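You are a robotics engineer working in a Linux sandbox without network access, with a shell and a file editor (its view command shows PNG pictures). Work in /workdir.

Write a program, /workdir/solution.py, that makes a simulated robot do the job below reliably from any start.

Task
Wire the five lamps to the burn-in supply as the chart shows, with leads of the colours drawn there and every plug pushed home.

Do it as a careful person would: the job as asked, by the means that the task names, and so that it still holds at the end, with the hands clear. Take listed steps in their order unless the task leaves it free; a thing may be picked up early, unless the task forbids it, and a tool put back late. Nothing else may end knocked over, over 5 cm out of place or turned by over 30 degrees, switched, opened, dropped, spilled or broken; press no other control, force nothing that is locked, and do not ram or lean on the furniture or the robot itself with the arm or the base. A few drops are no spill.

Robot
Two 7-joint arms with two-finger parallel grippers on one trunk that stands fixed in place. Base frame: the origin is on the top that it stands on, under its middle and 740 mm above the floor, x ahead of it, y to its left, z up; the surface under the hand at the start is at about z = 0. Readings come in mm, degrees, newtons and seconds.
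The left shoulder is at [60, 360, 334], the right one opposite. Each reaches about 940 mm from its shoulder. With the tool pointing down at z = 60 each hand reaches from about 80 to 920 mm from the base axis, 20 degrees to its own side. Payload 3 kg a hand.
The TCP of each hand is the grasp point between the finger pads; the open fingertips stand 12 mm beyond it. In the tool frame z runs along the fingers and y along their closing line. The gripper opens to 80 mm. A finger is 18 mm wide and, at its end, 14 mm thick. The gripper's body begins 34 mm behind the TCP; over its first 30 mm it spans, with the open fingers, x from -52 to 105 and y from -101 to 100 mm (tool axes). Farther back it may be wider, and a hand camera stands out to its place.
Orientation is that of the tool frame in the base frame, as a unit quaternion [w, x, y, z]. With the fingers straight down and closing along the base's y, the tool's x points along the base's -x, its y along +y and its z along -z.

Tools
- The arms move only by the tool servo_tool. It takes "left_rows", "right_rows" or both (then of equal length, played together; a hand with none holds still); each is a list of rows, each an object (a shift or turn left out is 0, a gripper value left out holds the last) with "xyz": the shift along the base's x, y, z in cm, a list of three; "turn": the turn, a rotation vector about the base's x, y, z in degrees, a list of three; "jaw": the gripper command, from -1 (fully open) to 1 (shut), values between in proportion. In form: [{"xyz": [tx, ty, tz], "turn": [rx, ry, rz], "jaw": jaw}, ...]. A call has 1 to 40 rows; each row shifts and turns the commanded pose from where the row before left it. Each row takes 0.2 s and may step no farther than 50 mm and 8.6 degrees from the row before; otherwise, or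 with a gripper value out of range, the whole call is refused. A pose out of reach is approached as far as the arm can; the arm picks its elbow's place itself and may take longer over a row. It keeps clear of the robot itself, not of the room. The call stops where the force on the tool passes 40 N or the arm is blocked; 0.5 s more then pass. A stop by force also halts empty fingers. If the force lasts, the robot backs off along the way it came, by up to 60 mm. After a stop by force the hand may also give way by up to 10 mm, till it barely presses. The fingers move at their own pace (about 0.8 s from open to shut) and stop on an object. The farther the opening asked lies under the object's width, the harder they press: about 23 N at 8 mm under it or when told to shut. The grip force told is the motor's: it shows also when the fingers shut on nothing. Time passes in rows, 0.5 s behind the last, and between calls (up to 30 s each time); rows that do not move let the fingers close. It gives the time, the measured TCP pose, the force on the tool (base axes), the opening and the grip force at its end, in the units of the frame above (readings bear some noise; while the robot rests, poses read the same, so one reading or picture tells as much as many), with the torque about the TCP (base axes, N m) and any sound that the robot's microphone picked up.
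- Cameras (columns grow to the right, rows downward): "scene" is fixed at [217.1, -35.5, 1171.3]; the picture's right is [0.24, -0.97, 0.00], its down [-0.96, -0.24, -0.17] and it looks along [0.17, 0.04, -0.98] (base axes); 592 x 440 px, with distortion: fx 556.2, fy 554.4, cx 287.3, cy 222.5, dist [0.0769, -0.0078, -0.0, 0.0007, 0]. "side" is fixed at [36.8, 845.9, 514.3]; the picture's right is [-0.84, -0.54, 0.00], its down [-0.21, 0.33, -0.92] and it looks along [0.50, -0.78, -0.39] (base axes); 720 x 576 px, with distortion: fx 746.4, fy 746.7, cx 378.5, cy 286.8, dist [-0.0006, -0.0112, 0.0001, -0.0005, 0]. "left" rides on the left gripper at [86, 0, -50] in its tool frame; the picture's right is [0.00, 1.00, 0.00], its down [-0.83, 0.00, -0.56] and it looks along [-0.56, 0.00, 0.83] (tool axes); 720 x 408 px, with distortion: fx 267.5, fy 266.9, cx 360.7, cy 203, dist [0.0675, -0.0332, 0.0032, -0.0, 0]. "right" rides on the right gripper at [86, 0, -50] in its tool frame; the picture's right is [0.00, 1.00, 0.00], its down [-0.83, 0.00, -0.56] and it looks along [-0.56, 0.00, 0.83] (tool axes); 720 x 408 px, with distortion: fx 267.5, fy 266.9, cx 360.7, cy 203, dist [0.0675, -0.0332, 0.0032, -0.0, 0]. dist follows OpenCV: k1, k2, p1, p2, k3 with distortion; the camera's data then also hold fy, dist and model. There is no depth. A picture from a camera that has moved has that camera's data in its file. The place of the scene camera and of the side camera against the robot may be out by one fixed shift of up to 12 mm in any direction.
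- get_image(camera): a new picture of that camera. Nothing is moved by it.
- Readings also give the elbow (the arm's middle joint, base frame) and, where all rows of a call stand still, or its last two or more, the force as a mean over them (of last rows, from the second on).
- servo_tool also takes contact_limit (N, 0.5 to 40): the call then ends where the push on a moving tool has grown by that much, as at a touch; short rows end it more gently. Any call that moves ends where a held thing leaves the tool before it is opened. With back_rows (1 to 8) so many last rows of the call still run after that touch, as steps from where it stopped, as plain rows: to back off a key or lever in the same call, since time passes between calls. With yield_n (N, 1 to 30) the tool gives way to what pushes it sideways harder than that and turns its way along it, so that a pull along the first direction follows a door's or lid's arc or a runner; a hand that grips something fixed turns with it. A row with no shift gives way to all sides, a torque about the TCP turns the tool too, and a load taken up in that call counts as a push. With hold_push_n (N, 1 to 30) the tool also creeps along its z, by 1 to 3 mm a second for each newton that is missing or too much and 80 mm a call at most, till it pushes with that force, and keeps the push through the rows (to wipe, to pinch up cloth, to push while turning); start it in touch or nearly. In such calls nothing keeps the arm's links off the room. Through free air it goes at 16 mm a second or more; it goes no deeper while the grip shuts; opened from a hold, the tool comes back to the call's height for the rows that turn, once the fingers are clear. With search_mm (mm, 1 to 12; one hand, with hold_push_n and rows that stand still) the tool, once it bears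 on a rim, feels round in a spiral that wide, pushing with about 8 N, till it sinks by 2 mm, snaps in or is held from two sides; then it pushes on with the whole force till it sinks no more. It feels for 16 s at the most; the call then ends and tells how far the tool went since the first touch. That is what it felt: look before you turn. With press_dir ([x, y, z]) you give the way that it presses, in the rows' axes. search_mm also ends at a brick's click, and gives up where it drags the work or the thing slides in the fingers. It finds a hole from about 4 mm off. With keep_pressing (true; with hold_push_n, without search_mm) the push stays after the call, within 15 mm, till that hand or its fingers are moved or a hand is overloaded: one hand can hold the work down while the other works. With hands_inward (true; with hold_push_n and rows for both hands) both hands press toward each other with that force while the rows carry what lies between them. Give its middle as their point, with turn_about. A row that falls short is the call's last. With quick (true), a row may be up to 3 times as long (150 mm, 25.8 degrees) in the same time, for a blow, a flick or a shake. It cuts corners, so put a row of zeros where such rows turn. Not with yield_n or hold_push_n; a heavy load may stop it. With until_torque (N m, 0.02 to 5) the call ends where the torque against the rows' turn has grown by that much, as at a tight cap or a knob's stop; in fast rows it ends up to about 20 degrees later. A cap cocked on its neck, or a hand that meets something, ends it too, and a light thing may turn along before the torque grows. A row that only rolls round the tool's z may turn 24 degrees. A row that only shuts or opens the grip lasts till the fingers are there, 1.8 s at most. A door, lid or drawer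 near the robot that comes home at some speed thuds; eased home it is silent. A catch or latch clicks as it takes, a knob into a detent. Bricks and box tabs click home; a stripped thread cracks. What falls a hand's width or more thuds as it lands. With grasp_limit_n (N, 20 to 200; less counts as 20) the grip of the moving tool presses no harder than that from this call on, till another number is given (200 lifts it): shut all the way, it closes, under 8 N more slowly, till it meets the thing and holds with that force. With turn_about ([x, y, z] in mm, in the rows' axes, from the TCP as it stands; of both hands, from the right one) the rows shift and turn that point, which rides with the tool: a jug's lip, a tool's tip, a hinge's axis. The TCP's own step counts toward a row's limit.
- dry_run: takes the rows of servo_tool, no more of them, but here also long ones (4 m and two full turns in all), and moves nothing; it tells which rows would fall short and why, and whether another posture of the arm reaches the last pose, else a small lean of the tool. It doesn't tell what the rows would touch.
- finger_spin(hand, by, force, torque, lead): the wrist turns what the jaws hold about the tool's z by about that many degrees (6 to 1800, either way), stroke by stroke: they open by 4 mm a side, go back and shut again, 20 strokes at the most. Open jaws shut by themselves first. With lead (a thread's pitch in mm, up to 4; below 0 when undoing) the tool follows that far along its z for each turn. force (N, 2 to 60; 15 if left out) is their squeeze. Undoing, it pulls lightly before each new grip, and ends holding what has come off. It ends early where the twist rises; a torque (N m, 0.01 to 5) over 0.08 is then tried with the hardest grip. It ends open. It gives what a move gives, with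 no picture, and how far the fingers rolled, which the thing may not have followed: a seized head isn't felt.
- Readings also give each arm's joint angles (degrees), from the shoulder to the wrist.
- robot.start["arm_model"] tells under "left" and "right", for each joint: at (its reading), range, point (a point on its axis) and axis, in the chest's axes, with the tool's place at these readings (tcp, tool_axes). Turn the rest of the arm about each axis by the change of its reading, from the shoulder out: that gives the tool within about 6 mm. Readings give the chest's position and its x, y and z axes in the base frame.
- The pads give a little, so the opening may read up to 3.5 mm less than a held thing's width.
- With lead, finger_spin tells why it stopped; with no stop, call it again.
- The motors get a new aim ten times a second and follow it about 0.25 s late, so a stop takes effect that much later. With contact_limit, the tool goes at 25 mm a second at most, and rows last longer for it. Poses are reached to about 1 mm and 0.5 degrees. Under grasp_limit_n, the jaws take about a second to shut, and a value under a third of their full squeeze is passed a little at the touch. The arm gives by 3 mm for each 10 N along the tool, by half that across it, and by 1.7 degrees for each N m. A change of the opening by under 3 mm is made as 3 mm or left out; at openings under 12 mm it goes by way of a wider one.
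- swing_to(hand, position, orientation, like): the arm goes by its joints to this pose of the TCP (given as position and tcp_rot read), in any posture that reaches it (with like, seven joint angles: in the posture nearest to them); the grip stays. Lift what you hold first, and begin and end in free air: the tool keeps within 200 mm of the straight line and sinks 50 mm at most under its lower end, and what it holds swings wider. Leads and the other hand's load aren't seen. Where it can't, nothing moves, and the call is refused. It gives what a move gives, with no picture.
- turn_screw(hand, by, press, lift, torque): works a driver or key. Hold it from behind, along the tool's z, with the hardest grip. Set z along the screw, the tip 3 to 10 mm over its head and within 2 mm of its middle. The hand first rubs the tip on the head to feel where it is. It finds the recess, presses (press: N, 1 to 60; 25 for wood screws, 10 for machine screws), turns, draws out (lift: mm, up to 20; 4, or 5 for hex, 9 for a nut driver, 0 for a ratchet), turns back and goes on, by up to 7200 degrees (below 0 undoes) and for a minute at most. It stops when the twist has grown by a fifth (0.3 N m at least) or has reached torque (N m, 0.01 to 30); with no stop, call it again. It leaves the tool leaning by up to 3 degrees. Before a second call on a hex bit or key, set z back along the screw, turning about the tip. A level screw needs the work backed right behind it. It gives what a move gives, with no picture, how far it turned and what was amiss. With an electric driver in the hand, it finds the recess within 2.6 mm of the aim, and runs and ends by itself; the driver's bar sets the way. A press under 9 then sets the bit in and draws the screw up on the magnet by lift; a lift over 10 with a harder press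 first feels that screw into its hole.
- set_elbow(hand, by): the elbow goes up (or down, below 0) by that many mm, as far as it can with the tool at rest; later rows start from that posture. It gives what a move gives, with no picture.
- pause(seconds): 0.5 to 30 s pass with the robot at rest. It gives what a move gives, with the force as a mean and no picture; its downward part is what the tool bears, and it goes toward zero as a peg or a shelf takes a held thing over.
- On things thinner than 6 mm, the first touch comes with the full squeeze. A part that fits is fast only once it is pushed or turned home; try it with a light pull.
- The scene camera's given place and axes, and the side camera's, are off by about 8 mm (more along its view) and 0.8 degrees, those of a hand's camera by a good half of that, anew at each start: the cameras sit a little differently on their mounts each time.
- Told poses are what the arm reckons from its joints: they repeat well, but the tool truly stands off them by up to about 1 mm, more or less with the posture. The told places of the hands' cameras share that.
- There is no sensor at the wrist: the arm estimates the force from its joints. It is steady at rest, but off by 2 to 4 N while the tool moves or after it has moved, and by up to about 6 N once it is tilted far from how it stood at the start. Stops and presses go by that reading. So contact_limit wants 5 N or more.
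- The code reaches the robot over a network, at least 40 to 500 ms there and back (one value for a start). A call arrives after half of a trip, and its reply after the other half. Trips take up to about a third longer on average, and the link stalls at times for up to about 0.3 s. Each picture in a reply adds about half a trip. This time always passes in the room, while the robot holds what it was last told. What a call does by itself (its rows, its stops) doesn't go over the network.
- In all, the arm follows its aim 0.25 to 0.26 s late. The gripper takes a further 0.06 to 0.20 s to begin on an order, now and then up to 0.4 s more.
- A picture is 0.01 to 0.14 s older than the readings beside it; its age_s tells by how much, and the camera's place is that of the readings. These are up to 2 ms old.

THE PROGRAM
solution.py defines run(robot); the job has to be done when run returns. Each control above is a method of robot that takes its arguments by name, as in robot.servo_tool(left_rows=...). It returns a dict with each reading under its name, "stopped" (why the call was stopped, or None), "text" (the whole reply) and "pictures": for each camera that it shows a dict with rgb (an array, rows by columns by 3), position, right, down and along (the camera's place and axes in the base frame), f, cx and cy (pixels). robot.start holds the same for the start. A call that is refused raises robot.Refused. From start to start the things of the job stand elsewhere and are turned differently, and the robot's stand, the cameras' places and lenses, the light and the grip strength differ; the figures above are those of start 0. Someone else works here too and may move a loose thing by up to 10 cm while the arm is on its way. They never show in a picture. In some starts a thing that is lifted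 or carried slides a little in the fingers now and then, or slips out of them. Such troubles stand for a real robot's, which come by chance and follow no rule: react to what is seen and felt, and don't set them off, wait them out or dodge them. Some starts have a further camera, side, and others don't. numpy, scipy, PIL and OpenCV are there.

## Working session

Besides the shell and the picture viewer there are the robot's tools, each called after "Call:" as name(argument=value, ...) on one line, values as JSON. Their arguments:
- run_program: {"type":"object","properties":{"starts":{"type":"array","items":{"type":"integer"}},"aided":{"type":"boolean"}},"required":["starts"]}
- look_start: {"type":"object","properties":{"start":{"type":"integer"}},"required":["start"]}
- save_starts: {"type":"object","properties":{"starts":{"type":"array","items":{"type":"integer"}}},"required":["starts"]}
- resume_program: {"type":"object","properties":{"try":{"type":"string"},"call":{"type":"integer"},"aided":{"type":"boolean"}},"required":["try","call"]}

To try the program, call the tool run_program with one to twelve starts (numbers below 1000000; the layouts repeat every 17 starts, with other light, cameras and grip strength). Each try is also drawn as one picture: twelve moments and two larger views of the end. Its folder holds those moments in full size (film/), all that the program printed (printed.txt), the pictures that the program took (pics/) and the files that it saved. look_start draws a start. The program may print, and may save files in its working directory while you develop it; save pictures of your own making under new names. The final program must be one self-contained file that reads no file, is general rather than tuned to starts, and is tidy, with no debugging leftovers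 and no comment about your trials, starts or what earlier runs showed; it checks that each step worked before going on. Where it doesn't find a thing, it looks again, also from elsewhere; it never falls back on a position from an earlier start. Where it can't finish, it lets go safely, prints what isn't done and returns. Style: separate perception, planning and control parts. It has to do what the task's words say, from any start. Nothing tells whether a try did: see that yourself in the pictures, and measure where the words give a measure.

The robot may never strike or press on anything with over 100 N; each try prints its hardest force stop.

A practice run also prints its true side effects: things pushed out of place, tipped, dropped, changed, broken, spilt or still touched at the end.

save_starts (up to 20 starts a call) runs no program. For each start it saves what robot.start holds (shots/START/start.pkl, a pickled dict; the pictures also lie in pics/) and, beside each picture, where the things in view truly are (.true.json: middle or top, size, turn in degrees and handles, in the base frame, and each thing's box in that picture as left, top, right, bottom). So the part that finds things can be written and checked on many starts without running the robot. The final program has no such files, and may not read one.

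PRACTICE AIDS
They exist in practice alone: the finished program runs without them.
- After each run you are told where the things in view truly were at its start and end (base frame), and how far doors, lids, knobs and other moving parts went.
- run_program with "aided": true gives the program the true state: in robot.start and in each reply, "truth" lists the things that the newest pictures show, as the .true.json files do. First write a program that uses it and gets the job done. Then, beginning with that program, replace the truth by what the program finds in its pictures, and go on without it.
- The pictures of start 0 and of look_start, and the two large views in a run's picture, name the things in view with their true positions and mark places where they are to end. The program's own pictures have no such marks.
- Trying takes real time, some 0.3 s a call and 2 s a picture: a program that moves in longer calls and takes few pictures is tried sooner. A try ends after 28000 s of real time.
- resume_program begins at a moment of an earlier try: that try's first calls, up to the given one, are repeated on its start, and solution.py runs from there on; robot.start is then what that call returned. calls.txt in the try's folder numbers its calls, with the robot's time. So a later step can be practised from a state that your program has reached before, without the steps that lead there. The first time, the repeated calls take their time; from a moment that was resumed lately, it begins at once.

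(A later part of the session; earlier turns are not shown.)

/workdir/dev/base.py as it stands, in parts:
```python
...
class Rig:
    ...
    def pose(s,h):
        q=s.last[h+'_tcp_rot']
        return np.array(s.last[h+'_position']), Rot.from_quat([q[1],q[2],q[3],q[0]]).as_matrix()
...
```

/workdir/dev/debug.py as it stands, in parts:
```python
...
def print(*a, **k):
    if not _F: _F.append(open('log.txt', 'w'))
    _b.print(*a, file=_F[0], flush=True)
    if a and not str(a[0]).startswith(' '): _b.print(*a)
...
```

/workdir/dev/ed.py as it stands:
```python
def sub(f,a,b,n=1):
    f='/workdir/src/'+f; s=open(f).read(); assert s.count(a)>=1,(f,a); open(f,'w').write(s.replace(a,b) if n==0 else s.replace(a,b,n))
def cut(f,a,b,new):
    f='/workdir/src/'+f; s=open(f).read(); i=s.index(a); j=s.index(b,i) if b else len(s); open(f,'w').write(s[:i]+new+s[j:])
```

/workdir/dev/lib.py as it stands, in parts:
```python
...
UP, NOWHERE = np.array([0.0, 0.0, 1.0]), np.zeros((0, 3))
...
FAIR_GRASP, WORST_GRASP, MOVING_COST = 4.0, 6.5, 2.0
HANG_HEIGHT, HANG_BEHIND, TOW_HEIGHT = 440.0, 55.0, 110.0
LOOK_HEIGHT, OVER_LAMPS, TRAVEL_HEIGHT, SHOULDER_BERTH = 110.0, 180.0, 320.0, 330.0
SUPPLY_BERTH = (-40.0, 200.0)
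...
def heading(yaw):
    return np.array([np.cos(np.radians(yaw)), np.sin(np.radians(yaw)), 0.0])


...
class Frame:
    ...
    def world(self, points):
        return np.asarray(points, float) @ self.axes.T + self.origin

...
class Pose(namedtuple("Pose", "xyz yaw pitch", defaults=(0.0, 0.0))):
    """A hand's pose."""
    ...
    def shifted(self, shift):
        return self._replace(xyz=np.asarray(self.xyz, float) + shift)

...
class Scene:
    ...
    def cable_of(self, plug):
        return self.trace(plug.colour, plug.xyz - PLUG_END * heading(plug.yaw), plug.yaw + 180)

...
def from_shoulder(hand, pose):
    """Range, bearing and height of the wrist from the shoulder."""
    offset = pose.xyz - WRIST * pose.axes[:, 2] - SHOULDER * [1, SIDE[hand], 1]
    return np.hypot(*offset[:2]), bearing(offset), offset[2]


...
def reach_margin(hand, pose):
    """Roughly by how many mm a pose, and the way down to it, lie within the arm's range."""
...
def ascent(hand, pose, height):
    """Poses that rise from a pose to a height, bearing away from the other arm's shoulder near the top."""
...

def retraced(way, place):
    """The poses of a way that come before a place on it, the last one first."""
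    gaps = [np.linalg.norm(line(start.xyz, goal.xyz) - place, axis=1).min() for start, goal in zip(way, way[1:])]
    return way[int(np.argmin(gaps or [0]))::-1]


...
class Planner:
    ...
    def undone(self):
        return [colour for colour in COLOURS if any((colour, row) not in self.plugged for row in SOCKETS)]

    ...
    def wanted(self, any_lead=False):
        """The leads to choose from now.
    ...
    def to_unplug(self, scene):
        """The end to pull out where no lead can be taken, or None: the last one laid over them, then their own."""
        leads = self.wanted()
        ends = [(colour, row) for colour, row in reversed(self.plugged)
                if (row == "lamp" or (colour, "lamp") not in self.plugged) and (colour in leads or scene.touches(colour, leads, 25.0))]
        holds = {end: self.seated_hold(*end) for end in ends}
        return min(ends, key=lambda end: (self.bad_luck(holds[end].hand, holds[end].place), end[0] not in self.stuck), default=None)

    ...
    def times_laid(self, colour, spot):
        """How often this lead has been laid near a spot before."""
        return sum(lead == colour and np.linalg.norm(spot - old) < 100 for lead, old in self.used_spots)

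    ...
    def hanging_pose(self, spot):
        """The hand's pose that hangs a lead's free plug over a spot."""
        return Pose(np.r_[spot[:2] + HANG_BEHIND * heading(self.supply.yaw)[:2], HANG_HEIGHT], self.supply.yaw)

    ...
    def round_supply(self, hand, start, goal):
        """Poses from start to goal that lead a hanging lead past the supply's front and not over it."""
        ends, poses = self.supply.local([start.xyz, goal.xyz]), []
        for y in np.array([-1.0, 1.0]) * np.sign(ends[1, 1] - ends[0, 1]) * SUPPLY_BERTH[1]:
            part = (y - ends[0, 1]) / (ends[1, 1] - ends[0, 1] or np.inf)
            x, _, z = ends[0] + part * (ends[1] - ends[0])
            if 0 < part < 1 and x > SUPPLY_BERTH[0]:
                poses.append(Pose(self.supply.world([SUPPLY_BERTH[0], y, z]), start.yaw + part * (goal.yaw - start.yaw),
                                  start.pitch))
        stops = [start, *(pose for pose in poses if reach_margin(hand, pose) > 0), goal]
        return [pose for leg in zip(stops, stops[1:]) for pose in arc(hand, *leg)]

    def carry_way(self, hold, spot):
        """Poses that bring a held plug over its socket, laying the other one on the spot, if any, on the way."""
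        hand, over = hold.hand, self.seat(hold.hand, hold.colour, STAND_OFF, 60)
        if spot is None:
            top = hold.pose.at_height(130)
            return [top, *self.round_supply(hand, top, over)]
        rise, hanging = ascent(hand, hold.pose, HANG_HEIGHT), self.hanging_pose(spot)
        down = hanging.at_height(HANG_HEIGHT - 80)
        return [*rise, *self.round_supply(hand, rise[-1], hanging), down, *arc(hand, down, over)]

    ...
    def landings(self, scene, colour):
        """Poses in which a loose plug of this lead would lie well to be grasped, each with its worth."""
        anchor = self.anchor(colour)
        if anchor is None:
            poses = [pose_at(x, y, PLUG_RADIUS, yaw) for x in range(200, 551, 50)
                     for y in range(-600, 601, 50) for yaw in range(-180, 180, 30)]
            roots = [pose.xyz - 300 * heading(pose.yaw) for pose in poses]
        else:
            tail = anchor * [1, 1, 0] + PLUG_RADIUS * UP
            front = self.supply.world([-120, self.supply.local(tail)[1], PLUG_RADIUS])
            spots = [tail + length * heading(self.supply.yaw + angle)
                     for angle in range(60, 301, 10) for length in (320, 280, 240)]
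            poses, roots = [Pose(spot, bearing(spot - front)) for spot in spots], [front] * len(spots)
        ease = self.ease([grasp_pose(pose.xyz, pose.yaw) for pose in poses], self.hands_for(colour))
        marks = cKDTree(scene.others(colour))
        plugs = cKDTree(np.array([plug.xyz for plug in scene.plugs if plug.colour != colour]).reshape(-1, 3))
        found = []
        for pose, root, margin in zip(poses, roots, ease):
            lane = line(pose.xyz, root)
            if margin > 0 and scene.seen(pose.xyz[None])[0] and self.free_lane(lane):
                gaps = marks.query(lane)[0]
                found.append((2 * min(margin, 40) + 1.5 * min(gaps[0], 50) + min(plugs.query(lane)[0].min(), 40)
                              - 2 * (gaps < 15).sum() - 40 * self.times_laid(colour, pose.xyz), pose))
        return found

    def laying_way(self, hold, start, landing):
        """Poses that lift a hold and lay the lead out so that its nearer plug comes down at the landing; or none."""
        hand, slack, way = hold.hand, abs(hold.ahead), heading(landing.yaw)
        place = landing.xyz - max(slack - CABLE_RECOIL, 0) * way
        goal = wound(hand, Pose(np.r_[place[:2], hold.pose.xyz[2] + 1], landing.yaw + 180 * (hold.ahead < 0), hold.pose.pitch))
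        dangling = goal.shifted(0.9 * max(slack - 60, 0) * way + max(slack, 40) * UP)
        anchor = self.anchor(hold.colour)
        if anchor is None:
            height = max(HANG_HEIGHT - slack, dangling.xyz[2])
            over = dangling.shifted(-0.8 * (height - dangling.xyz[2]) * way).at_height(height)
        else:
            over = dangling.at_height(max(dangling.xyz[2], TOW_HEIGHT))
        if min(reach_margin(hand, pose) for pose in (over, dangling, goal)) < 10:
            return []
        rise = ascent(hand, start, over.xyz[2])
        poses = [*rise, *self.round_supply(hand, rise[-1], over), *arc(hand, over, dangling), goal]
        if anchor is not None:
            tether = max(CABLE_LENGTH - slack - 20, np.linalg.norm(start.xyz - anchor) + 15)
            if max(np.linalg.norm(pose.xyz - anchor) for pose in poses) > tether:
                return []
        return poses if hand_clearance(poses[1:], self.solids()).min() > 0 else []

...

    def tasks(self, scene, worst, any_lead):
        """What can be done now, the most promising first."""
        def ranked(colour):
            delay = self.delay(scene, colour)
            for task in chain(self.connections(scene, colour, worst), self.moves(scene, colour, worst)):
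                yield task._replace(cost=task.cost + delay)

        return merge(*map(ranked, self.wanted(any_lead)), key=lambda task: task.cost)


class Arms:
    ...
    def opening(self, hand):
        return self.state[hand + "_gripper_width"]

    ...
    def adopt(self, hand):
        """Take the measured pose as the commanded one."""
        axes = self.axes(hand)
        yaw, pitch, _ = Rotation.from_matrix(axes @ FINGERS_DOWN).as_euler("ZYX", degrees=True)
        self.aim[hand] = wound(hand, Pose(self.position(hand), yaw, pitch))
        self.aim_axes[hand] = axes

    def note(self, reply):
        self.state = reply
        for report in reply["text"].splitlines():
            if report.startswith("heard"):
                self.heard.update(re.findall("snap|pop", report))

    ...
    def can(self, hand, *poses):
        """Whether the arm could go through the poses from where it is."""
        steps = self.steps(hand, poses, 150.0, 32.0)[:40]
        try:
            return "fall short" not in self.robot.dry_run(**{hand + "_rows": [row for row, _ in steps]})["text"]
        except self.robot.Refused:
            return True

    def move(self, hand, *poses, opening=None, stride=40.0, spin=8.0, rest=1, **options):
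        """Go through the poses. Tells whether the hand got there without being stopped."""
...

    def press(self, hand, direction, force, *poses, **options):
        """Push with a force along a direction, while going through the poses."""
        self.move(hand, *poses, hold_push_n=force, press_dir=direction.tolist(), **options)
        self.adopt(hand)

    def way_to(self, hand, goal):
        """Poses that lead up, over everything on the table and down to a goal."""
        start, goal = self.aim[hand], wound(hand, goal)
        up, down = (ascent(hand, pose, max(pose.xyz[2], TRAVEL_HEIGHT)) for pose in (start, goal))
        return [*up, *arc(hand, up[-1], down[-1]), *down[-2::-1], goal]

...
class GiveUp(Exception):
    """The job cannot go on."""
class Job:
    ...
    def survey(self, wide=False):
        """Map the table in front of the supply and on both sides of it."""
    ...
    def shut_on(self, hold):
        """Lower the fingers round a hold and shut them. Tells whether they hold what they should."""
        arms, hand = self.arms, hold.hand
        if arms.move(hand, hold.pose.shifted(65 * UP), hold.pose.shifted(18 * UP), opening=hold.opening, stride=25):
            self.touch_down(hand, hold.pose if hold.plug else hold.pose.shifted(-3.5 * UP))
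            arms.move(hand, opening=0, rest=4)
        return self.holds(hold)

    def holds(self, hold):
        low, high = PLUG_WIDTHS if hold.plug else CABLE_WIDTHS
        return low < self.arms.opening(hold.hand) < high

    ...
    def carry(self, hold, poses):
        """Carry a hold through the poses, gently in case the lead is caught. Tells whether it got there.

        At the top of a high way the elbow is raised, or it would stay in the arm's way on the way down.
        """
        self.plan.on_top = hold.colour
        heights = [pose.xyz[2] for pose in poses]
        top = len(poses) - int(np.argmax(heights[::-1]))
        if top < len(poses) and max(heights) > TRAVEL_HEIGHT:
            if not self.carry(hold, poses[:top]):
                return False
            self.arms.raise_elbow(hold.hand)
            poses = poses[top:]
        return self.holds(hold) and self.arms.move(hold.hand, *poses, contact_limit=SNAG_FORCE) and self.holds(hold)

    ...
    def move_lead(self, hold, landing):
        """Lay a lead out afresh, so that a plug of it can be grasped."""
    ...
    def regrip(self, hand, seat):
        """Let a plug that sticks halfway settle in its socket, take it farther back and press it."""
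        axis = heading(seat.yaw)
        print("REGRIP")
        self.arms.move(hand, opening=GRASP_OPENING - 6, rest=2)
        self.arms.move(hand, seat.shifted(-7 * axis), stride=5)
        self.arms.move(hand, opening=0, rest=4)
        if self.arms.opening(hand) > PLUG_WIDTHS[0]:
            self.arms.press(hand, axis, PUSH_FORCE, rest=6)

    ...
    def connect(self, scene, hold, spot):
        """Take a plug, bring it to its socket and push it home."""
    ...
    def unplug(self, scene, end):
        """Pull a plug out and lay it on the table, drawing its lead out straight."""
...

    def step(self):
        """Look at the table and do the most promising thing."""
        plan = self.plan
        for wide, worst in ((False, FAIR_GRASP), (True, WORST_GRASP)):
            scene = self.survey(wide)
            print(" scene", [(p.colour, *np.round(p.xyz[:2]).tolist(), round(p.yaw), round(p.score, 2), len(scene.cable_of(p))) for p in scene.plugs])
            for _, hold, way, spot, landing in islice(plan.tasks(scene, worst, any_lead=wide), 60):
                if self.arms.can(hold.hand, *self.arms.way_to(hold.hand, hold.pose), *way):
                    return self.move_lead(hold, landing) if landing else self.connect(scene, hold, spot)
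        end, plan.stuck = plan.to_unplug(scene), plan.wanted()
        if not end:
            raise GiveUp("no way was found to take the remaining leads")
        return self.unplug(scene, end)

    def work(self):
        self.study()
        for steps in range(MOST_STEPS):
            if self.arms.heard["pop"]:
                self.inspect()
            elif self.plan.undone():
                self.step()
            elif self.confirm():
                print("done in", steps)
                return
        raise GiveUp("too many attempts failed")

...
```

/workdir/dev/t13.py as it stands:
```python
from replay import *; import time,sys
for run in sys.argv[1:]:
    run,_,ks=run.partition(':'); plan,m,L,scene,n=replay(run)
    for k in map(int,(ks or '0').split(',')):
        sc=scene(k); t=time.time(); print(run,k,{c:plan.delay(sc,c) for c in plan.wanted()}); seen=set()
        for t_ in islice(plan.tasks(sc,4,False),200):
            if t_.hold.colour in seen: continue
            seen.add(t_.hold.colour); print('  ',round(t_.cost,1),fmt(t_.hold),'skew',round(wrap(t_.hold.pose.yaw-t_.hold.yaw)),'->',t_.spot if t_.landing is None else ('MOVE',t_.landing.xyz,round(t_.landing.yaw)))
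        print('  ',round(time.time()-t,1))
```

```bash
cd /workdir; cp -r src dev/src_rev9a; cat > /tmp/e1.py <<'E'
exec(open('/workdir/dev/ed.py').read())
sub('00_head.py','HANG_HEIGHT, HANG_BEHIND, TOW_HEIGHT = 440.0, 55.0, 110.0','HANG_HEIGHT, HANG_BEHIND, HOIST, TOW_HEIGHT = 440.0, 55.0, 140.0, 110.0')
sub('20_plan.py','''def retraced(way, place):''','''def hoist(hand, pose, height):
    """Poses that lift a whole lead to a height, and on till others that hang on it fall off."""
    rise = ascent(hand, pose, height)
    inward = -heading(from_shoulder(hand, rise[-1])[1])
    tops = [rise[-1].shifted(HOIST * UP + shift * inward) for shift in range(0, 201, 20)]
    return rise + [top for top in tops if reach_margin(hand, top) > 20][:1]


def retraced(way, place):''')
sub('20_plan.py','''poses.append(Pose(self.supply.world([SUPPLY_BERTH[0], y, z]), start.yaw + part * (goal.yaw - start.yaw),
                                  start.pitch))''','''corner = self.supply.world([SUPPLY_BERTH[0], y, min(z, HANG_HEIGHT)])
                poses.append(Pose(corner, start.yaw + part * (goal.yaw - start.yaw), start.pitch))''')
sub('20_plan.py','rise, hanging = ascent(hand, hold.pose, HANG_HEIGHT), self.hanging_pose(spot)','rise, hanging = hoist(hand, hold.pose, HANG_HEIGHT), self.hanging_pose(spot)')
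sub('20_plan.py','rise = ascent(hand, start, over.xyz[2])','rise = (hoist if anchor is None else ascent)(hand, start, over.xyz[2])')
sub('20_plan.py','''                              - 2 * (gaps < 15).sum() - 40 * self.times_laid(colour, pose.xyz), pose))''','''                              - 2 * (gaps < 15).sum() - 40 * self.times_laid(colour, pose.xyz)
                              + 0.3 * min(0, 480 - np.abs(lane[:, 1]).max()), pose))''')
sub('40_job.py','''        heights = [pose.xyz[2] for pose in poses]
        top = len(poses) - int(np.argmax(heights[::-1]))
        if top < len(poses) and max(heights) > TRAVEL_HEIGHT:
''','''        top = max((count for count, pose in enumerate(poses, 1) if pose.xyz[2] > TRAVEL_HEIGHT), default=len(poses))
        if top < len(poses):
''')
sub('40_job.py','At the top of a high way the elbow is raised','At the end of a high stretch the elbow is raised')
sub('40_job.py','''            arms.move(hand, opening=0, rest=4)
        return self.holds(hold)''','''            arms.shut(hand)
        return self.holds(hold)''')
sub('40_job.py','''        self.arms.move(hand, opening=0, rest=4)
        if self.arms.opening''','''        self.arms.shut(hand)
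        if self.arms.opening''')
sub('30_arms.py','''    def press(self,''','''    def shut(self, hand):
        """Shut the fingers, in small steps at a plug's width so that they don't strike one that cannot give way."""
        widths = [width for width in (21.0, 17.5, 14.0) if width < self.opening(hand) - 3] + [0.0] * 4
        self.note(self.robot.servo_tool(**{hand + "_rows": [{"jaw": 1 - width / 40.0} for width in widths]}))
        if self.state["stopped"]:
            self.adopt(hand)

    def press(self,''')
cut('40_job.py','    def step(self):','    def work(self):','''    def attempt(self, scene, leads, worst):
        """Do the most promising task on these leads that the arm can. Tells whether there was one."""
        for _, hold, way, spot, landing in islice(self.plan.tasks(scene, leads, worst), 60):
            if self.arms.can(hold.hand, *self.arms.way_to(hold.hand, hold.pose), *way):
                if landing:
                    self.move_lead(hold, landing)
                else:
                    self.connect(scene, hold, spot)
                return True
        return False

    def step(self):
        """Look at the table and do something for the leads that are due; else free them; else try any lead anew."""
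        plan = self.plan
        for wide, worst in ((False, FAIR_GRASP), (True, WORST_GRASP)):
            scene = self.survey(wide)
            print(" scene", [(p.colour, *np.round(p.xyz[:2]).tolist(), round(p.yaw), round(p.score, 2), len(scene.cable_of(p))) for p in scene.plugs])
            if self.attempt(scene, plan.wanted(any_lead=wide), worst):
                return
        end, plan.stuck = plan.to_unplug(scene), plan.wanted()
        if end:
            self.unplug(scene, end)
            return
        print("ANEW")
        plan.stuck, plan.failures = [], plan.failures[-1:]
        if not self.attempt(scene, plan.undone(), WORST_GRASP):
            raise GiveUp("no way was found to take the remaining leads")

''')
sub('20_plan.py','''    def tasks(self, scene, worst, any_lead):
        """What can be done now, the most promising first."""''','''    def tasks(self, scene, leads, worst):
        """What can be done with these leads now, the most promising first."""''')
sub('20_plan.py','self.wanted(any_lead)), key','leads), key')
E
python3 /tmp/e1.py; dev/build.sh dev/debug.py; grep -n "tasks(" dev/*.py | grep -v lib.py; sed -n '/def step/,/def work/p' src/40_job.py
```

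```text
dev/t13.py:6:        for t_ in islice(plan.tasks(sc,4,False),200):
    def step(self):
        """Look at the table and do something for the leads that are due; else free them; else try any lead anew."""
        plan = self.plan
        for wide, worst in ((False, FAIR_GRASP), (True, WORST_GRASP)):
            scene = self.survey(wide)
            print(" scene", [(p.colour, *np.round(p.xyz[:2]).tolist(), round(p.yaw), round(p.score, 2), len(scene.cable_of(p))) for p in scene.plugs])
            if self.attempt(scene, plan.wanted(any_lead=wide), worst):
                return
        end, plan.stuck = plan.to_unplug(scene), plan.wanted()
        if end:
            self.unplug(scene, end)
            return
        print("ANEW")
        plan.stuck, plan.failures = [], plan.failures[-1:]
        if not self.attempt(scene, plan.undone(), WORST_GRASP):
            raise GiveUp("no way was found to take the remaining leads")

    def work(self):
```

```bash
cd /workdir; sed -i 's/plan.tasks(sc,4,False)/plan.tasks(sc,plan.wanted(),4)/' dev/t13.py
```

```text
(no output)
```

Call:
run_program(starts=[88,89,79,83,84,80,73,74,75,76,77,78], aided=true)

```text
start 88: the program ran to its end; ended at 1184 s after 342 calls; force stops 0; side effects: none; picture: runs/033_start88/film.png
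truly, at the start (base frame, mm): red lead middle [343.0, 215.0, 3.0]; red plug middle [463.0, 217.0, 7.0], turned -100.0 degrees; red plug middle [456.0, 174.0, 7.0], turned -100.0 degrees; blue lead middle [276.0, 349.0, 4.0]; blue plug middle [391.0, 314.0, 7.0], turned -115.0 degrees; blue plug middle [370.0, 275.0, 7.0], turned -118.0 degrees; green lead middle [296.0, -266.0, 3.0]; green plug middle [415.0, -283.0, 7.0], turned -108.0 degrees; green plug middle [401.0, -324.0, 7.0], turned -108.0 degrees; black lead middle [266.0, 380.0, 6.0]; black plug middle [373.0, 432.0, 7.0], turned -75.0 degrees; black plug middle [389.0, 380.0, 7.0], turned -84.0 degrees; orange lead middle [401.0, -374.0, 3.0]; orange plug middle [521.0, -364.0, 7.0], turned -96.0 degrees; orange plug middle [516.0, -408.0, 7.0], turned -96.0 degrees; wiring chart middle [659.0, 351.0, 133.0], turned -79.0 degrees
truly, at the end (base frame, mm): red lead middle [322.0, 3.0, 61.0]; red plug middle [366.0, 80.0, 40.0], turned -90.0 degrees; red plug middle [446.0, 15.0, 98.0], turned 90.0 degrees; blue lead middle [309.0, 83.0, 36.0]; blue plug middle [446.0, 80.0, 97.0], turned -90.0 degrees; blue plug middle [366.0, 15.0, 40.0], turned -90.0 degrees; green lead middle [325.0, -85.0, 52.0]; green plug middle [366.0, -50.0, 40.0], turned 90.0 degrees; green plug middle [446.0, -180.0, 98.0], turned 90.0 degrees; black lead middle [318.0, -42.0, 34.0]; black plug middle [366.0, -115.0, 40.0], turned -90.0 degrees; black plug middle [446.0, -50.0, 98.0], turned 90.0 degrees; orange lead middle [344.0, -196.0, 38.0]; orange plug middle [366.0, -180.0, 40.0], turned -90.0 degrees; orange plug middle [446.0, -115.0, 98.0], turned 90.0 degrees
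inspect 0 [1.0, 1.0, 0.76, 0.76, 1.0, 1.0, 0.97, 1.0, 1.0, 1.0]
done in 11
real time 853 cpu 27

start 89: the program ran to its end; ended at 2044 s after 551 calls; force stops 1, the hardest at 40 N; side effects: none; picture: runs/033_start89/film.png
truly, at the start (base frame, mm): red lead middle [217.0, 60.0, 3.0]; red plug middle [327.0, 107.0, 7.0], turned -77.0 degrees; red plug middle [337.0, 64.0, 7.0], turned -77.0 degrees; blue lead middle [410.0, 280.0, 3.0]; blue plug middle [524.0, 318.0, 7.0], turned -82.0 degrees; blue plug middle [530.0, 274.0, 7.0], turned -82.0 degrees; green lead middle [373.0, -334.0, 4.0]; green plug middle [472.0, -268.0, 7.0], turned -60.0 degrees; green plug middle [489.0, -303.0, 7.0], turned -68.0 degrees; black lead middle [398.0, 497.0, 3.0]; black plug middle [510.0, 452.0, 7.0], turned -123.0 degrees; black plug middle [486.0, 415.0, 7.0], turned -123.0 degrees; orange lead middle [318.0, -392.0, 4.0]; orange plug middle [440.0, -396.0, 7.0], turned -99.0 degrees; orange plug middle [427.0, -443.0, 7.0], turned -105.0 degrees; wiring chart middle [701.0, 306.0, 133.0], turned -86.0 degrees
truly, at the end (base frame, mm): red lead middle [321.0, 7.0, 50.0]; red plug middle [446.0, 15.0, 98.0], turned -90.0 degrees; red plug middle [365.0, 80.0, 40.0], turned -90.0 degrees; blue lead middle [327.0, 91.0, 48.0]; blue plug middle [446.0, 80.0, 98.0], turned 88.0 degrees; blue plug middle [366.0, 15.0, 40.0], turned -90.0 degrees; green lead middle [327.0, -144.0, 38.0]; green plug middle [446.0, -180.0, 98.0], turned -132.0 degrees; green plug middle [365.0, -50.0, 41.0], turned -93.0 degrees; black lead middle [357.0, -56.0, 67.0]; black plug middle [366.0, -115.0, 40.0], turned -91.0 degrees; black plug middle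 [446.0, -50.0, 98.0], turned 26.0 degrees; orange lead middle [338.0, -102.0, 46.0]; orange plug middle [446.0, -115.0, 98.0], turned 90.0 degrees; orange plug middle [366.0, -180.0, 40.0], turned -90.0 degrees
FAILED lay green
MISSED green False
MISSED green False
MISSED green False
UNPLUG ('green', 'supply')
inspect 0 [1.0, 0.84, 1.0, 1.0, 0.47, 1.0, 1.0, 1.0, 1.0, 0.68]
done in 19
real time 1397 cpu 96

start 79: the program ran to its end; ended at 1567 s after 431 calls; force stops 0; side effects: none; picture: runs/033_start79/film.png
truly, at the start (base frame, mm): red lead middle [257.0, 167.0, 4.0]; red plug middle [360.0, 226.0, 7.0], turned -74.0 degrees; red plug middle [373.0, 184.0, 7.0], turned -74.0 degrees; blue lead middle [168.0, 155.0, 3.0]; blue plug middle [279.0, 199.0, 7.0], turned -79.0 degrees; blue plug middle [288.0, 156.0, 7.0], turned -79.0 degrees; green lead middle [314.0, -265.0, 4.0]; green plug middle [421.0, -290.0, 7.0], turned -123.0 degrees; green plug middle [420.0, -336.0, 7.0], turned -119.0 degrees; black lead middle [355.0, 253.0, 3.0]; black plug middle [448.0, 278.0, 7.0], turned -53.0 degrees; black plug middle [475.0, 243.0, 7.0], turned -53.0 degrees; orange lead middle [372.0, -308.0, 3.0]; orange plug middle [483.0, -355.0, 7.0], turned -124.0 degrees; orange plug middle [458.0, -391.0, 7.0], turned -123.0 degrees; wiring chart middle [636.0, 306.0, 133.0], turned -86.0 degrees
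truly, at the end (base frame, mm): red lead middle [301.0, 101.0, 44.0]; red plug middle [315.0, 80.0, 41.0], turned -91.0 degrees; red plug middle [396.0, 15.0, 98.0], turned 90.0 degrees; blue lead middle [268.0, 48.0, 92.0]; blue plug middle [396.0, 80.0, 98.0], turned -90.0 degrees; blue plug middle [315.0, 15.0, 40.0], turned -91.0 degrees; green lead middle [273.0, -146.0, 40.0]; green plug middle [396.0, -180.0, 98.0], turned -90.0 degrees; green plug middle [316.0, -50.0, 40.0], turned -90.0 degrees; black lead middle [330.0, -137.0, 67.0]; black plug middle [396.0, -50.0, 98.0], turned 90.0 degrees; black plug middle [316.0, -115.0, 40.0], turned -90.0 degrees; orange lead middle [291.0, -194.0, 39.0]; orange plug middle [316.0, -180.0, 40.0], turned -90.0 degrees; orange plug middle [396.0, -115.0, 98.0], turned 90.0 degrees
UNPLUG ('red', 'supply')
inspect 0 [1.0, 0.51, 1.0, 1.0, 1.0, 0.99, 0.79, 0.5, 1.0, 1.0]
done in 14
real time 1182 cpu 49

start 83: the program ran to its end; ended at 1640 s after 446 calls; force stops 1, the hardest at 40 N; side effects: none; picture: runs/033_start83/film.png
truly, at the start (base frame, mm): red lead middle [282.0, 126.0, 4.0]; red plug middle [406.0, 101.0, 7.0], turned -113.0 degrees; red plug middle [374.0, 59.0, 7.0], turned -107.0 degrees; blue lead middle [262.0, 157.0, 3.0]; blue plug middle [378.0, 189.0, 7.0], turned -85.0 degrees; blue plug middle [381.0, 144.0, 7.0], turned -87.0 degrees; green lead middle [386.0, -461.0, 4.0]; green plug middle [493.0, -421.0, 7.0], turned -73.0 degrees; green plug middle [506.0, -463.0, 7.0], turned -73.0 degrees; black lead middle [288.0, 360.0, 3.0]; black plug middle [408.0, 356.0, 7.0], turned -102.0 degrees; black plug middle [398.0, 313.0, 7.0], turned -103.0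 degrees; orange lead middle [305.0, -431.0, 3.0]; orange plug middle [425.0, -434.0, 7.0], turned -102.0 degrees; orange plug middle [416.0, -477.0, 7.0], turned -102.0 degrees; wiring chart middle [553.0, 274.0, 133.0], turned -93.0 degrees
truly, at the end (base frame, mm): red lead middle [321.0, -4.0, 46.0]; red plug middle [316.0, -20.0, 40.0], turned -90.0 degrees; red plug middle [396.0, -85.0, 98.0], turned -90.0 degrees; blue lead middle [281.0, -6.0, 40.0]; blue plug middle [316.0, -85.0, 40.0], turned -91.0 degrees; blue plug middle [396.0, -20.0, 98.0], turned -90.0 degrees; green lead middle [312.0, -160.0, 56.0]; green plug middle [396.0, -280.0, 98.0], turned -90.0 degrees; green plug middle [316.0, -150.0, 40.0], turned -90.0 degrees; black lead middle [279.0, -147.0, 72.0]; black plug middle [315.0, -215.0, 39.0], turned -91.0 degrees; black plug middle [396.0, -150.0, 97.0], turned 90.0 degrees; orange lead middle [283.0, -211.0, 54.0]; orange plug middle [316.0, -280.0, 40.0], turned -90.0 degrees; orange plug middle [396.0, -215.0, 98.0], turned -90.0 degrees
inspect 0 [0.55, 1.0, 1.0, 1.0, 1.0, 0.43, 1.0, 1.0, 1.0, 1.0]
done in 15
real time 1168 cpu 52

start 84: the program ran to its end; ended at 1324 s after 374 calls; force stops 0; side effects: none; picture: runs/033_start84/film.png
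truly, at the start (base frame, mm): red lead middle [258.0, 314.0, 4.0]; red plug middle [378.0, 321.0, 7.0], turned -95.0 degrees; red plug middle [373.0, 277.0, 7.0], turned -97.0 degrees; blue lead middle [270.0, 358.0, 4.0]; blue plug middle [377.0, 402.0, 7.0], turned -80.0 degrees; blue plug middle [394.0, 364.0, 7.0], turned -84.0 degrees; green lead middle [460.0, -145.0, 6.0]; green plug middle [584.0, -142.0, 7.0], turned -118.0 degrees; green plug middle [563.0, -181.0, 7.0], turned -118.0 degrees; black lead middle [325.0, 491.0, 3.0]; black plug middle [442.0, 516.0, 7.0], turned -89.0 degrees; black plug middle [443.0, 472.0, 7.0], turned -89.0 degrees; orange lead middle [372.0, -175.0, 3.0]; orange plug middle [496.0, -186.0, 7.0], turned -120.0 degrees; orange plug middle [474.0, -224.0, 7.0], turned -120.0 degrees; wiring chart middle [658.0, 514.0, 133.0], turned -79.0 degrees
truly, at the end (base frame, mm): red lead middle [345.0, 188.0, 41.0]; red plug middle [366.0, 180.0, 40.0], turned 90.0 degrees; red plug middle [446.0, 115.0, 98.0], turned 89.0 degrees; blue lead middle [322.0, 184.0, 60.0]; blue plug middle [446.0, 180.0, 98.0], turned 90.0 degrees; blue plug middle [365.0, 115.0, 41.0], turned -90.0 degrees; green lead middle [318.0, -40.0, 49.0]; green plug middle [446.0, -80.0, 98.0], turned 90.0 degrees; green plug middle [366.0, 50.0, 40.0], turned -90.0 degrees; black lead middle [329.0, 62.0, 38.0]; black plug middle [366.0, -15.0, 40.0], turned -91.0 degrees; black plug middle [446.0, 50.0, 98.0], turned -90.0 degrees; orange lead middle [321.0, -15.0, 53.0]; orange plug middle [446.0, -15.0, 98.0], turned 90.0 degrees; orange plug middle [366.0, -80.0, 40.0], turned -90.0 degrees
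MISSED red False
inspect 0 [0.81, 1.0, 1.0, 1.0, 1.0, 0.6, 1.0, 1.0, 1.0, 1.0]
done in 13
real time 998 cpu 34

start 80: the program ran to its end; ended at 1385 s after 389 calls; force stops 0; side effects: none; picture: runs/033_start80/film.png
truly, at the start (base frame, mm): red lead middle [253.0, 232.0, 3.0]; red plug middle [365.0, 189.0, 7.0], turned -122.0 degrees; red plug middle [342.0, 151.0, 7.0], turned -122.0 degrees; blue lead middle [357.0, 241.0, 3.0]; blue plug middle [469.0, 232.0, 7.0], turned -91.0 degrees; blue plug middle [468.0, 188.0, 7.0], turned -91.0 degrees; green lead middle [482.0, -445.0, 3.0]; green plug middle [574.0, -367.0, 7.0], turned -60.0 degrees; green plug middle [595.0, -405.0, 7.0], turned -60.0 degrees; black lead middle [363.0, 465.0, 3.0]; black plug middle [470.0, 411.0, 7.0], turned -127.0 degrees; black plug middle [444.0, 376.0, 7.0], turned -127.0 degrees; orange lead middle [296.0, -419.0, 3.0]; orange plug middle [414.0, -391.0, 7.0], turned -87.0 degrees; orange plug middle [416.0, -435.0, 7.0], turned -87.0 degrees; wiring chart middle [679.0, 313.0, 133.0], turned -91.0 degrees
truly, at the end (base frame, mm): red lead middle [326.0, 6.0, 37.0]; red plug middle [446.0, 15.0, 98.0], turned -90.0 degrees; red plug middle [366.0, 80.0, 40.0], turned -90.0 degrees; blue lead middle [313.0, 85.0, 41.0]; blue plug middle [366.0, 15.0, 40.0], turned -90.0 degrees; blue plug middle [446.0, 80.0, 98.0], turned 90.0 degrees; green lead middle [316.0, -139.0, 54.0]; green plug middle [446.0, -180.0, 98.0], turned 92.0 degrees; green plug middle [366.0, -50.0, 40.0], turned -89.0 degrees; black lead middle [315.0, -41.0, 38.0]; black plug middle [366.0, -115.0, 40.0], turned -90.0 degrees; black plug middle [446.0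, -50.0, 98.0], turned 90.0 degrees; orange lead middle [324.0, -105.0, 40.0]; orange plug middle [366.0, -180.0, 40.0], turned -90.0 degrees; orange plug middle [445.0, -115.0, 97.0], turned -90.0 degrees
MISSED red True
MISSED red True
inspect 0 [1.0, 0.51, 1.0, 1.0, 0.12, 0.98, 1.0, 1.0, 1.0, 0.56]
done in 13
real time 957 cpu 33

start 73: the program ran to its end; ended at 1342 s after 361 calls; force stops 0; side effects: none; picture: runs/033_start73/film.png
truly, at the start (base frame, mm): red lead middle [237.0, 157.0, 3.0]; red plug middle [337.0, 224.0, 7.0], turned -67.0 degrees; red plug middle [354.0, 184.0, 7.0], turned -67.0 degrees; blue lead middle [280.0, 301.0, 3.0]; blue plug middle [399.0, 314.0, 7.0], turned -95.0 degrees; blue plug middle [396.0, 270.0, 7.0], turned -95.0 degrees; green lead middle [324.0, -279.0, 3.0]; green plug middle [447.0, -266.0, 7.0], turned -106.0 degrees; green plug middle [435.0, -308.0, 7.0], turned -107.0 degrees; black lead middle [293.0, 432.0, 3.0]; black plug middle [413.0, 443.0, 7.0], turned -95.0 degrees; black plug middle [409.0, 400.0, 7.0], turned -95.0 degrees; orange lead middle [306.0, -379.0, 3.0]; orange plug middle [426.0, -387.0, 7.0], turned -104.0 degrees; orange plug middle [415.0, -430.0, 7.0], turned -104.0 degrees; wiring chart middle [597.0, 272.0, 133.0], turned -82.0 degrees
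truly, at the end (base frame, mm): red lead middle [264.0, 20.0, 38.0]; red plug middle [316.0, 80.0, 40.0], turned -90.0 degrees; red plug middle [396.0, 15.0, 98.0], turned 85.0 degrees; blue lead middle [265.0, 81.0, 39.0]; blue plug middle [396.0, 80.0, 98.0], turned 90.0 degrees; blue plug middle [316.0, 15.0, 40.0], turned -90.0 degrees; green lead middle [270.0, -166.0, 50.0]; green plug middle [396.0, -180.0, 98.0], turned 90.0 degrees; green plug middle [315.0, -51.0, 40.0], turned 47.0 degrees; black lead middle [261.0, -78.0, 72.0]; black plug middle [315.0, -116.0, 40.0], turned -88.0 degrees; black plug middle [396.0, -50.0, 98.0], turned -122.0 degrees; orange lead middle [296.0, -199.0, 38.0]; orange plug middle [316.0, -180.0, 40.0], turned -90.0 degrees; orange plug middle [396.0, -115.0, 98.0], turned 90.0 degrees
inspect 0 [1.0, 1.0, 1.0, 1.0, 1.0, 1.0, 1.0, 1.0, 1.0, 0.61]
done in 12
real time 962 cpu 31

start 74: the program ran to its end; ended at 1128 s after 349 calls; force stops 0; side effects: none; picture: runs/033_start74/film.png
truly, at the start (base frame, mm): red lead middle [341.0, 216.0, 3.0]; red plug middle [464.0, 216.0, 7.0], turned -108.0 degrees; red plug middle [450.0, 174.0, 7.0], turned -108.0 degrees; blue lead middle [251.0, 250.0, 3.0]; blue plug middle [371.0, 256.0, 7.0], turned -98.0 degrees; blue plug middle [365.0, 212.0, 7.0], turned -98.0 degrees; green lead middle [307.0, -332.0, 3.0]; green plug middle [416.0, -281.0, 7.0], turned -76.0 degrees; green plug middle [426.0, -324.0, 7.0], turned -76.0 degrees; black lead middle [293.0, 391.0, 3.0]; black plug middle [404.0, 439.0, 7.0], turned -77.0 degrees; black plug middle [413.0, 396.0, 7.0], turned -77.0 degrees; orange lead middle [347.0, -446.0, 3.0]; orange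 plug middle [452.0, -386.0, 7.0], turned -70.0 degrees; orange plug middle [466.0, -427.0, 7.0], turned -70.0 degrees; wiring chart middle [670.0, 373.0, 133.0], turned -95.0 degrees
truly, at the end (base frame, mm): red lead middle [322.0, 20.0, 40.0]; red plug middle [366.0, 80.0, 40.0], turned -90.0 degrees; red plug middle [446.0, 15.0, 98.0], turned 90.0 degrees; blue lead middle [317.0, 89.0, 36.0]; blue plug middle [366.0, 15.0, 40.0], turned -90.0 degrees; blue plug middle [446.0, 80.0, 98.0], turned 90.0 degrees; green lead middle [323.0, -162.0, 48.0]; green plug middle [446.0, -180.0, 98.0], turned 90.0 degrees; green plug middle [366.0, -50.0, 40.0], turned -90.0 degrees; black lead middle [320.0, -40.0, 33.0]; black plug middle [366.0, -115.0, 40.0], turned -90.0 degrees; black plug middle [446.0, -50.0, 98.0], turned 89.0 degrees; orange lead middle [349.0, -200.0, 37.0]; orange plug middle [366.0, -180.0, 40.0], turned -90.0 degrees; orange plug middle [446.0, -115.0, 98.0], turned 90.0 degrees
MISSED green False
inspect 0 [0.99, 1.0, 1.0, 1.0, 1.0, 0.56, 1.0, 1.0, 1.0, 1.0]
done in 12
real time 886 cpu 25

start 75: the program ran to its end; ended at 1216 s after 365 calls; force stops 0; side effects: none; picture: runs/033_start75/film.png
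truly, at the start (base frame, mm): red lead middle [410.0, 177.0, 3.0]; red plug middle [514.0, 222.0, 7.0], turned -64.0 degrees; red plug middle [533.0, 183.0, 7.0], turned -64.0 degrees; blue lead middle [268.0, 258.0, 3.0]; blue plug middle [382.0, 296.0, 7.0], turned -82.0 degrees; blue plug middle [388.0, 252.0, 7.0], turned -82.0 degrees; green lead middle [349.0, -257.0, 3.0]; green plug middle [469.0, -269.0, 7.0], turned -106.0 degrees; green plug middle [457.0, -311.0, 7.0], turned -106.0 degrees; black lead middle [285.0, 352.0, 3.0]; black plug middle [402.0, 380.0, 7.0], turned -87.0 degrees; black plug middle [404.0, 337.0, 7.0], turned -87.0 degrees; orange lead middle [427.0, -369.0, 3.0]; orange plug middle [537.0, -319.0, 7.0], turned -76.0 degrees; orange plug middle [547.0, -362.0, 7.0], turned -76.0 degrees; wiring chart middle [712.0, 343.0, 133.0], turned -90.0 degrees
truly, at the end (base frame, mm): red lead middle [303.0, 30.0, 37.0]; red plug middle [366.0, 80.0, 40.0], turned -90.0 degrees; red plug middle [446.0, 15.0, 98.0], turned -90.0 degrees; blue lead middle [327.0, 81.0, 38.0]; blue plug middle [446.0, 80.0, 98.0], turned 90.0 degrees; blue plug middle [365.0, 15.0, 41.0], turned -90.0 degrees; green lead middle [313.0, -128.0, 48.0]; green plug middle [446.0, -180.0, 98.0], turned -90.0 degrees; green plug middle [365.0, -50.0, 41.0], turned -90.0 degrees; black lead middle [314.0, -43.0, 45.0]; black plug middle [446.0, -50.0, 98.0], turned -90.0 degrees; black plug middle [366.0, -115.0, 40.0], turned -90.0 degrees; orange lead middle [324.0, -102.0, 54.0]; orange plug middle [446.0, -115.0, 98.0], turned 90.0 degrees; orange plug middle [366.0, -180.0, 40.0], turned -90.0 degrees
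inspect 0 [1.0, 0.97, 1.0, 1.0, 0.99, 0.64, 0.49, 0.98, 1.0, 1.0]
done in 12
real time 934 cpu 33

start 76: the program ran to its end; ended at 1440 s after 424 calls; force stops 0; side effects: none; picture: runs/033_start76/film.png
truly, at the start (base frame, mm): red lead middle [228.0, 96.0, 3.0]; red plug middle [306.0, 187.0, 7.0], turned -51.0 degrees; red plug middle [334.0, 153.0, 7.0], turned -51.0 degrees; blue lead middle [297.0, 226.0, 3.0]; blue plug middle [395.0, 296.0, 7.0], turned -65.0 degrees; blue plug middle [413.0, 256.0, 7.0], turned -65.0 degrees; green lead middle [459.0, -267.0, 3.0]; green plug middle [583.0, -268.0, 7.0], turned -122.0 degrees; green plug middle [560.0, -306.0, 7.0], turned -122.0 degrees; black lead middle [263.0, 437.0, 3.0]; black plug middle [380.0, 406.0, 7.0], turned -116.0 degrees; black plug middle [361.0, 366.0, 7.0], turned -116.0 degrees; orange lead middle [323.0, -461.0, 3.0]; orange plug middle [430.0, -407.0, 7.0], turned -74.0 degrees; orange plug middle [443.0, -449.0, 7.0], turned -74.0 degrees; wiring chart middle [689.0, 354.0, 133.0], turned -97.0 degrees
truly, at the end (base frame, mm): red lead middle [309.0, 14.0, 35.0]; red plug middle [366.0, 80.0, 40.0], turned -90.0 degrees; red plug middle [446.0, 15.0, 98.0], turned -91.0 degrees; blue lead middle [323.0, 83.0, 35.0]; blue plug middle [366.0, 15.0, 40.0], turned 90.0 degrees; blue plug middle [446.0, 80.0, 98.0], turned -90.0 degrees; green lead middle [317.0, -130.0, 47.0]; green plug middle [446.0, -180.0, 98.0], turned -113.0 degrees; green plug middle [366.0, -50.0, 40.0], turned -90.0 degrees; black lead middle [318.0, -40.0, 49.0]; black plug middle [366.0, -115.0, 40.0], turned -91.0 degrees; black plug middle [446.0, -50.0,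 98.0], turned -90.0 degrees; orange lead middle [343.0, -196.0, 38.0]; orange plug middle [366.0, -180.0, 40.0], turned -90.0 degrees; orange plug middle [446.0, -115.0, 98.0], turned 89.0 degrees
FAILED lay black
MISSED black False
FAILED lay black
inspect 0 [1.0, 0.83, 1.0, 1.0, 0.96, 1.0, 0.57, 0.72, 1.0, 1.0]
done in 15
real time 1059 cpu 33

start 77: the program ran to its end; ended at 1469 s after 449 calls; force stops 0; side effects: none; picture: runs/033_start77/film.png
truly, at the start (base frame, mm): red lead middle [311.0, 131.0, 3.0]; red plug middle [429.0, 106.0, 7.0], turned -112.0 degrees; blue lead middle [253.0, 204.0, 3.0]; blue plug middle [369.0, 231.0, 7.0], turned -87.0 degrees; blue plug middle [372.0, 188.0, 7.0], turned -90.0 degrees; green lead middle [429.0, -466.0, 3.0]; green plug middle [525.0, -466.0, 7.0], turned -68.0 degrees; green plug middle [542.0, -506.0, 7.0], turned -68.0 degrees; black lead middle [252.0, 275.0, 3.0]; black plug middle [366.0, 314.0, 7.0], turned -82.0 degrees; black plug middle [372.0, 270.0, 7.0], turned -82.0 degrees; orange lead middle [329.0, -526.0, 3.0]; orange plug middle [444.0, -489.0, 7.0], turned -83.0 degrees; orange plug middle [449.0, -533.0, 7.0], turned -83.0 degrees; wiring chart middle [636.0, 228.0, 133.0], turned -81.0 degrees
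truly, at the end (base frame, mm): red lead middle [297.0, -2.0, 39.0]; red plug middle [316.0, -20.0, 40.0], turned 90.0 degrees; red plug middle [396.0, -85.0, 98.0], turned 90.0 degrees; blue lead middle [262.0, -18.0, 38.0]; blue plug middle [396.0, -20.0, 98.0], turned 90.0 degrees; blue plug middle [316.0, -85.0, 40.0], turned -91.0 degrees; green lead middle [313.0, -159.0, 61.0]; green plug middle [316.0, -150.0, 40.0], turned -90.0 degrees; green plug middle [395.0, -280.0, 99.0], turned -90.0 degrees; black lead middle [267.0, -137.0, 38.0]; black plug middle [316.0, -215.0, 40.0], turned -90.0 degrees; black plug middle [396.0, -150.0, 98.0], turned 89.0 degrees; orange lead middle [297.0, -249.0, 60.0]; orange plug middle [316.0, -280.0, 40.0], turned -86.0 degrees; orange plug middle [396.0, -215.0, 98.0], turned 89.0 degrees
FAILED lay orange
MISSED orange False
inspect 0 [0.85, 1.0, 1.0, 1.0, 1.0, 0.64, 1.0, 1.0, 1.0, 1.0]
done in 15
real time 1090 cpu 60

start 78: the program ran to its end; ended at 1110 s after 333 calls; force stops 0; side effects: none; picture: runs/033_start78/film.png
truly, at the start (base frame, mm): red lead middle [407.0, 241.0, 3.0]; red plug middle [520.0, 290.0, 7.0], turned -87.0 degrees; red plug middle [522.0, 246.0, 7.0], turned -87.0 degrees; blue lead middle [280.0, 275.0, 4.0]; blue plug middle [387.0, 329.0, 7.0], turned -70.0 degrees; blue plug middle [400.0, 288.0, 7.0], turned -74.0 degrees; green lead middle [463.0, -309.0, 3.0]; green plug middle [582.0, -328.0, 7.0], turned -110.0 degrees; green plug middle [567.0, -370.0, 7.0], turned -110.0 degrees; black lead middle [340.0, 352.0, 3.0]; black plug middle [433.0, 428.0, 7.0], turned -61.0 degrees; black plug middle [455.0, 390.0, 7.0], turned -61.0 degrees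; orange lead middle [374.0, -275.0, 4.0]; orange plug middle [491.0, -314.0, 7.0], turned -128.0 degrees; orange plug middle [464.0, -348.0, 7.0], turned -128.0 degrees; wiring chart middle [692.0, 317.0, 133.0], turned -96.0 degrees
truly, at the end (base frame, mm): red lead middle [348.0, 93.0, 38.0]; red plug middle [446.0, 15.0, 98.0], turned 90.0 degrees; red plug middle [366.0, 80.0, 40.0], turned -90.0 degrees; blue lead middle [318.0, 82.0, 34.0]; blue plug middle [446.0, 80.0, 98.0], turned 92.0 degrees; blue plug middle [366.0, 15.0, 40.0], turned -91.0 degrees; green lead middle [314.0, -136.0, 58.0]; green plug middle [446.0, -180.0, 98.0], turned 158.0 degrees; green plug middle [366.0, -50.0, 40.0], turned -90.0 degrees; black lead middle [319.0, -41.0, 33.0]; black plug middle [366.0, -115.0, 40.0], turned -90.0 degrees; black plug middle [446.0, -50.0, 98.0], turned 90.0 degrees; orange lead middle [326.0, -107.0, 47.0]; orange plug middle [445.0, -115.0, 97.0], turned 90.0 degrees; orange plug middle [365.0, -180.0, 39.0], turned -90.0 degrees
inspect 0 [0.84, 0.13, 1.0, 1.0, 1.0, 0.68, 1.0, 1.0, 1.0, 1.0]
done in 10
real time 840 cpu 22
```

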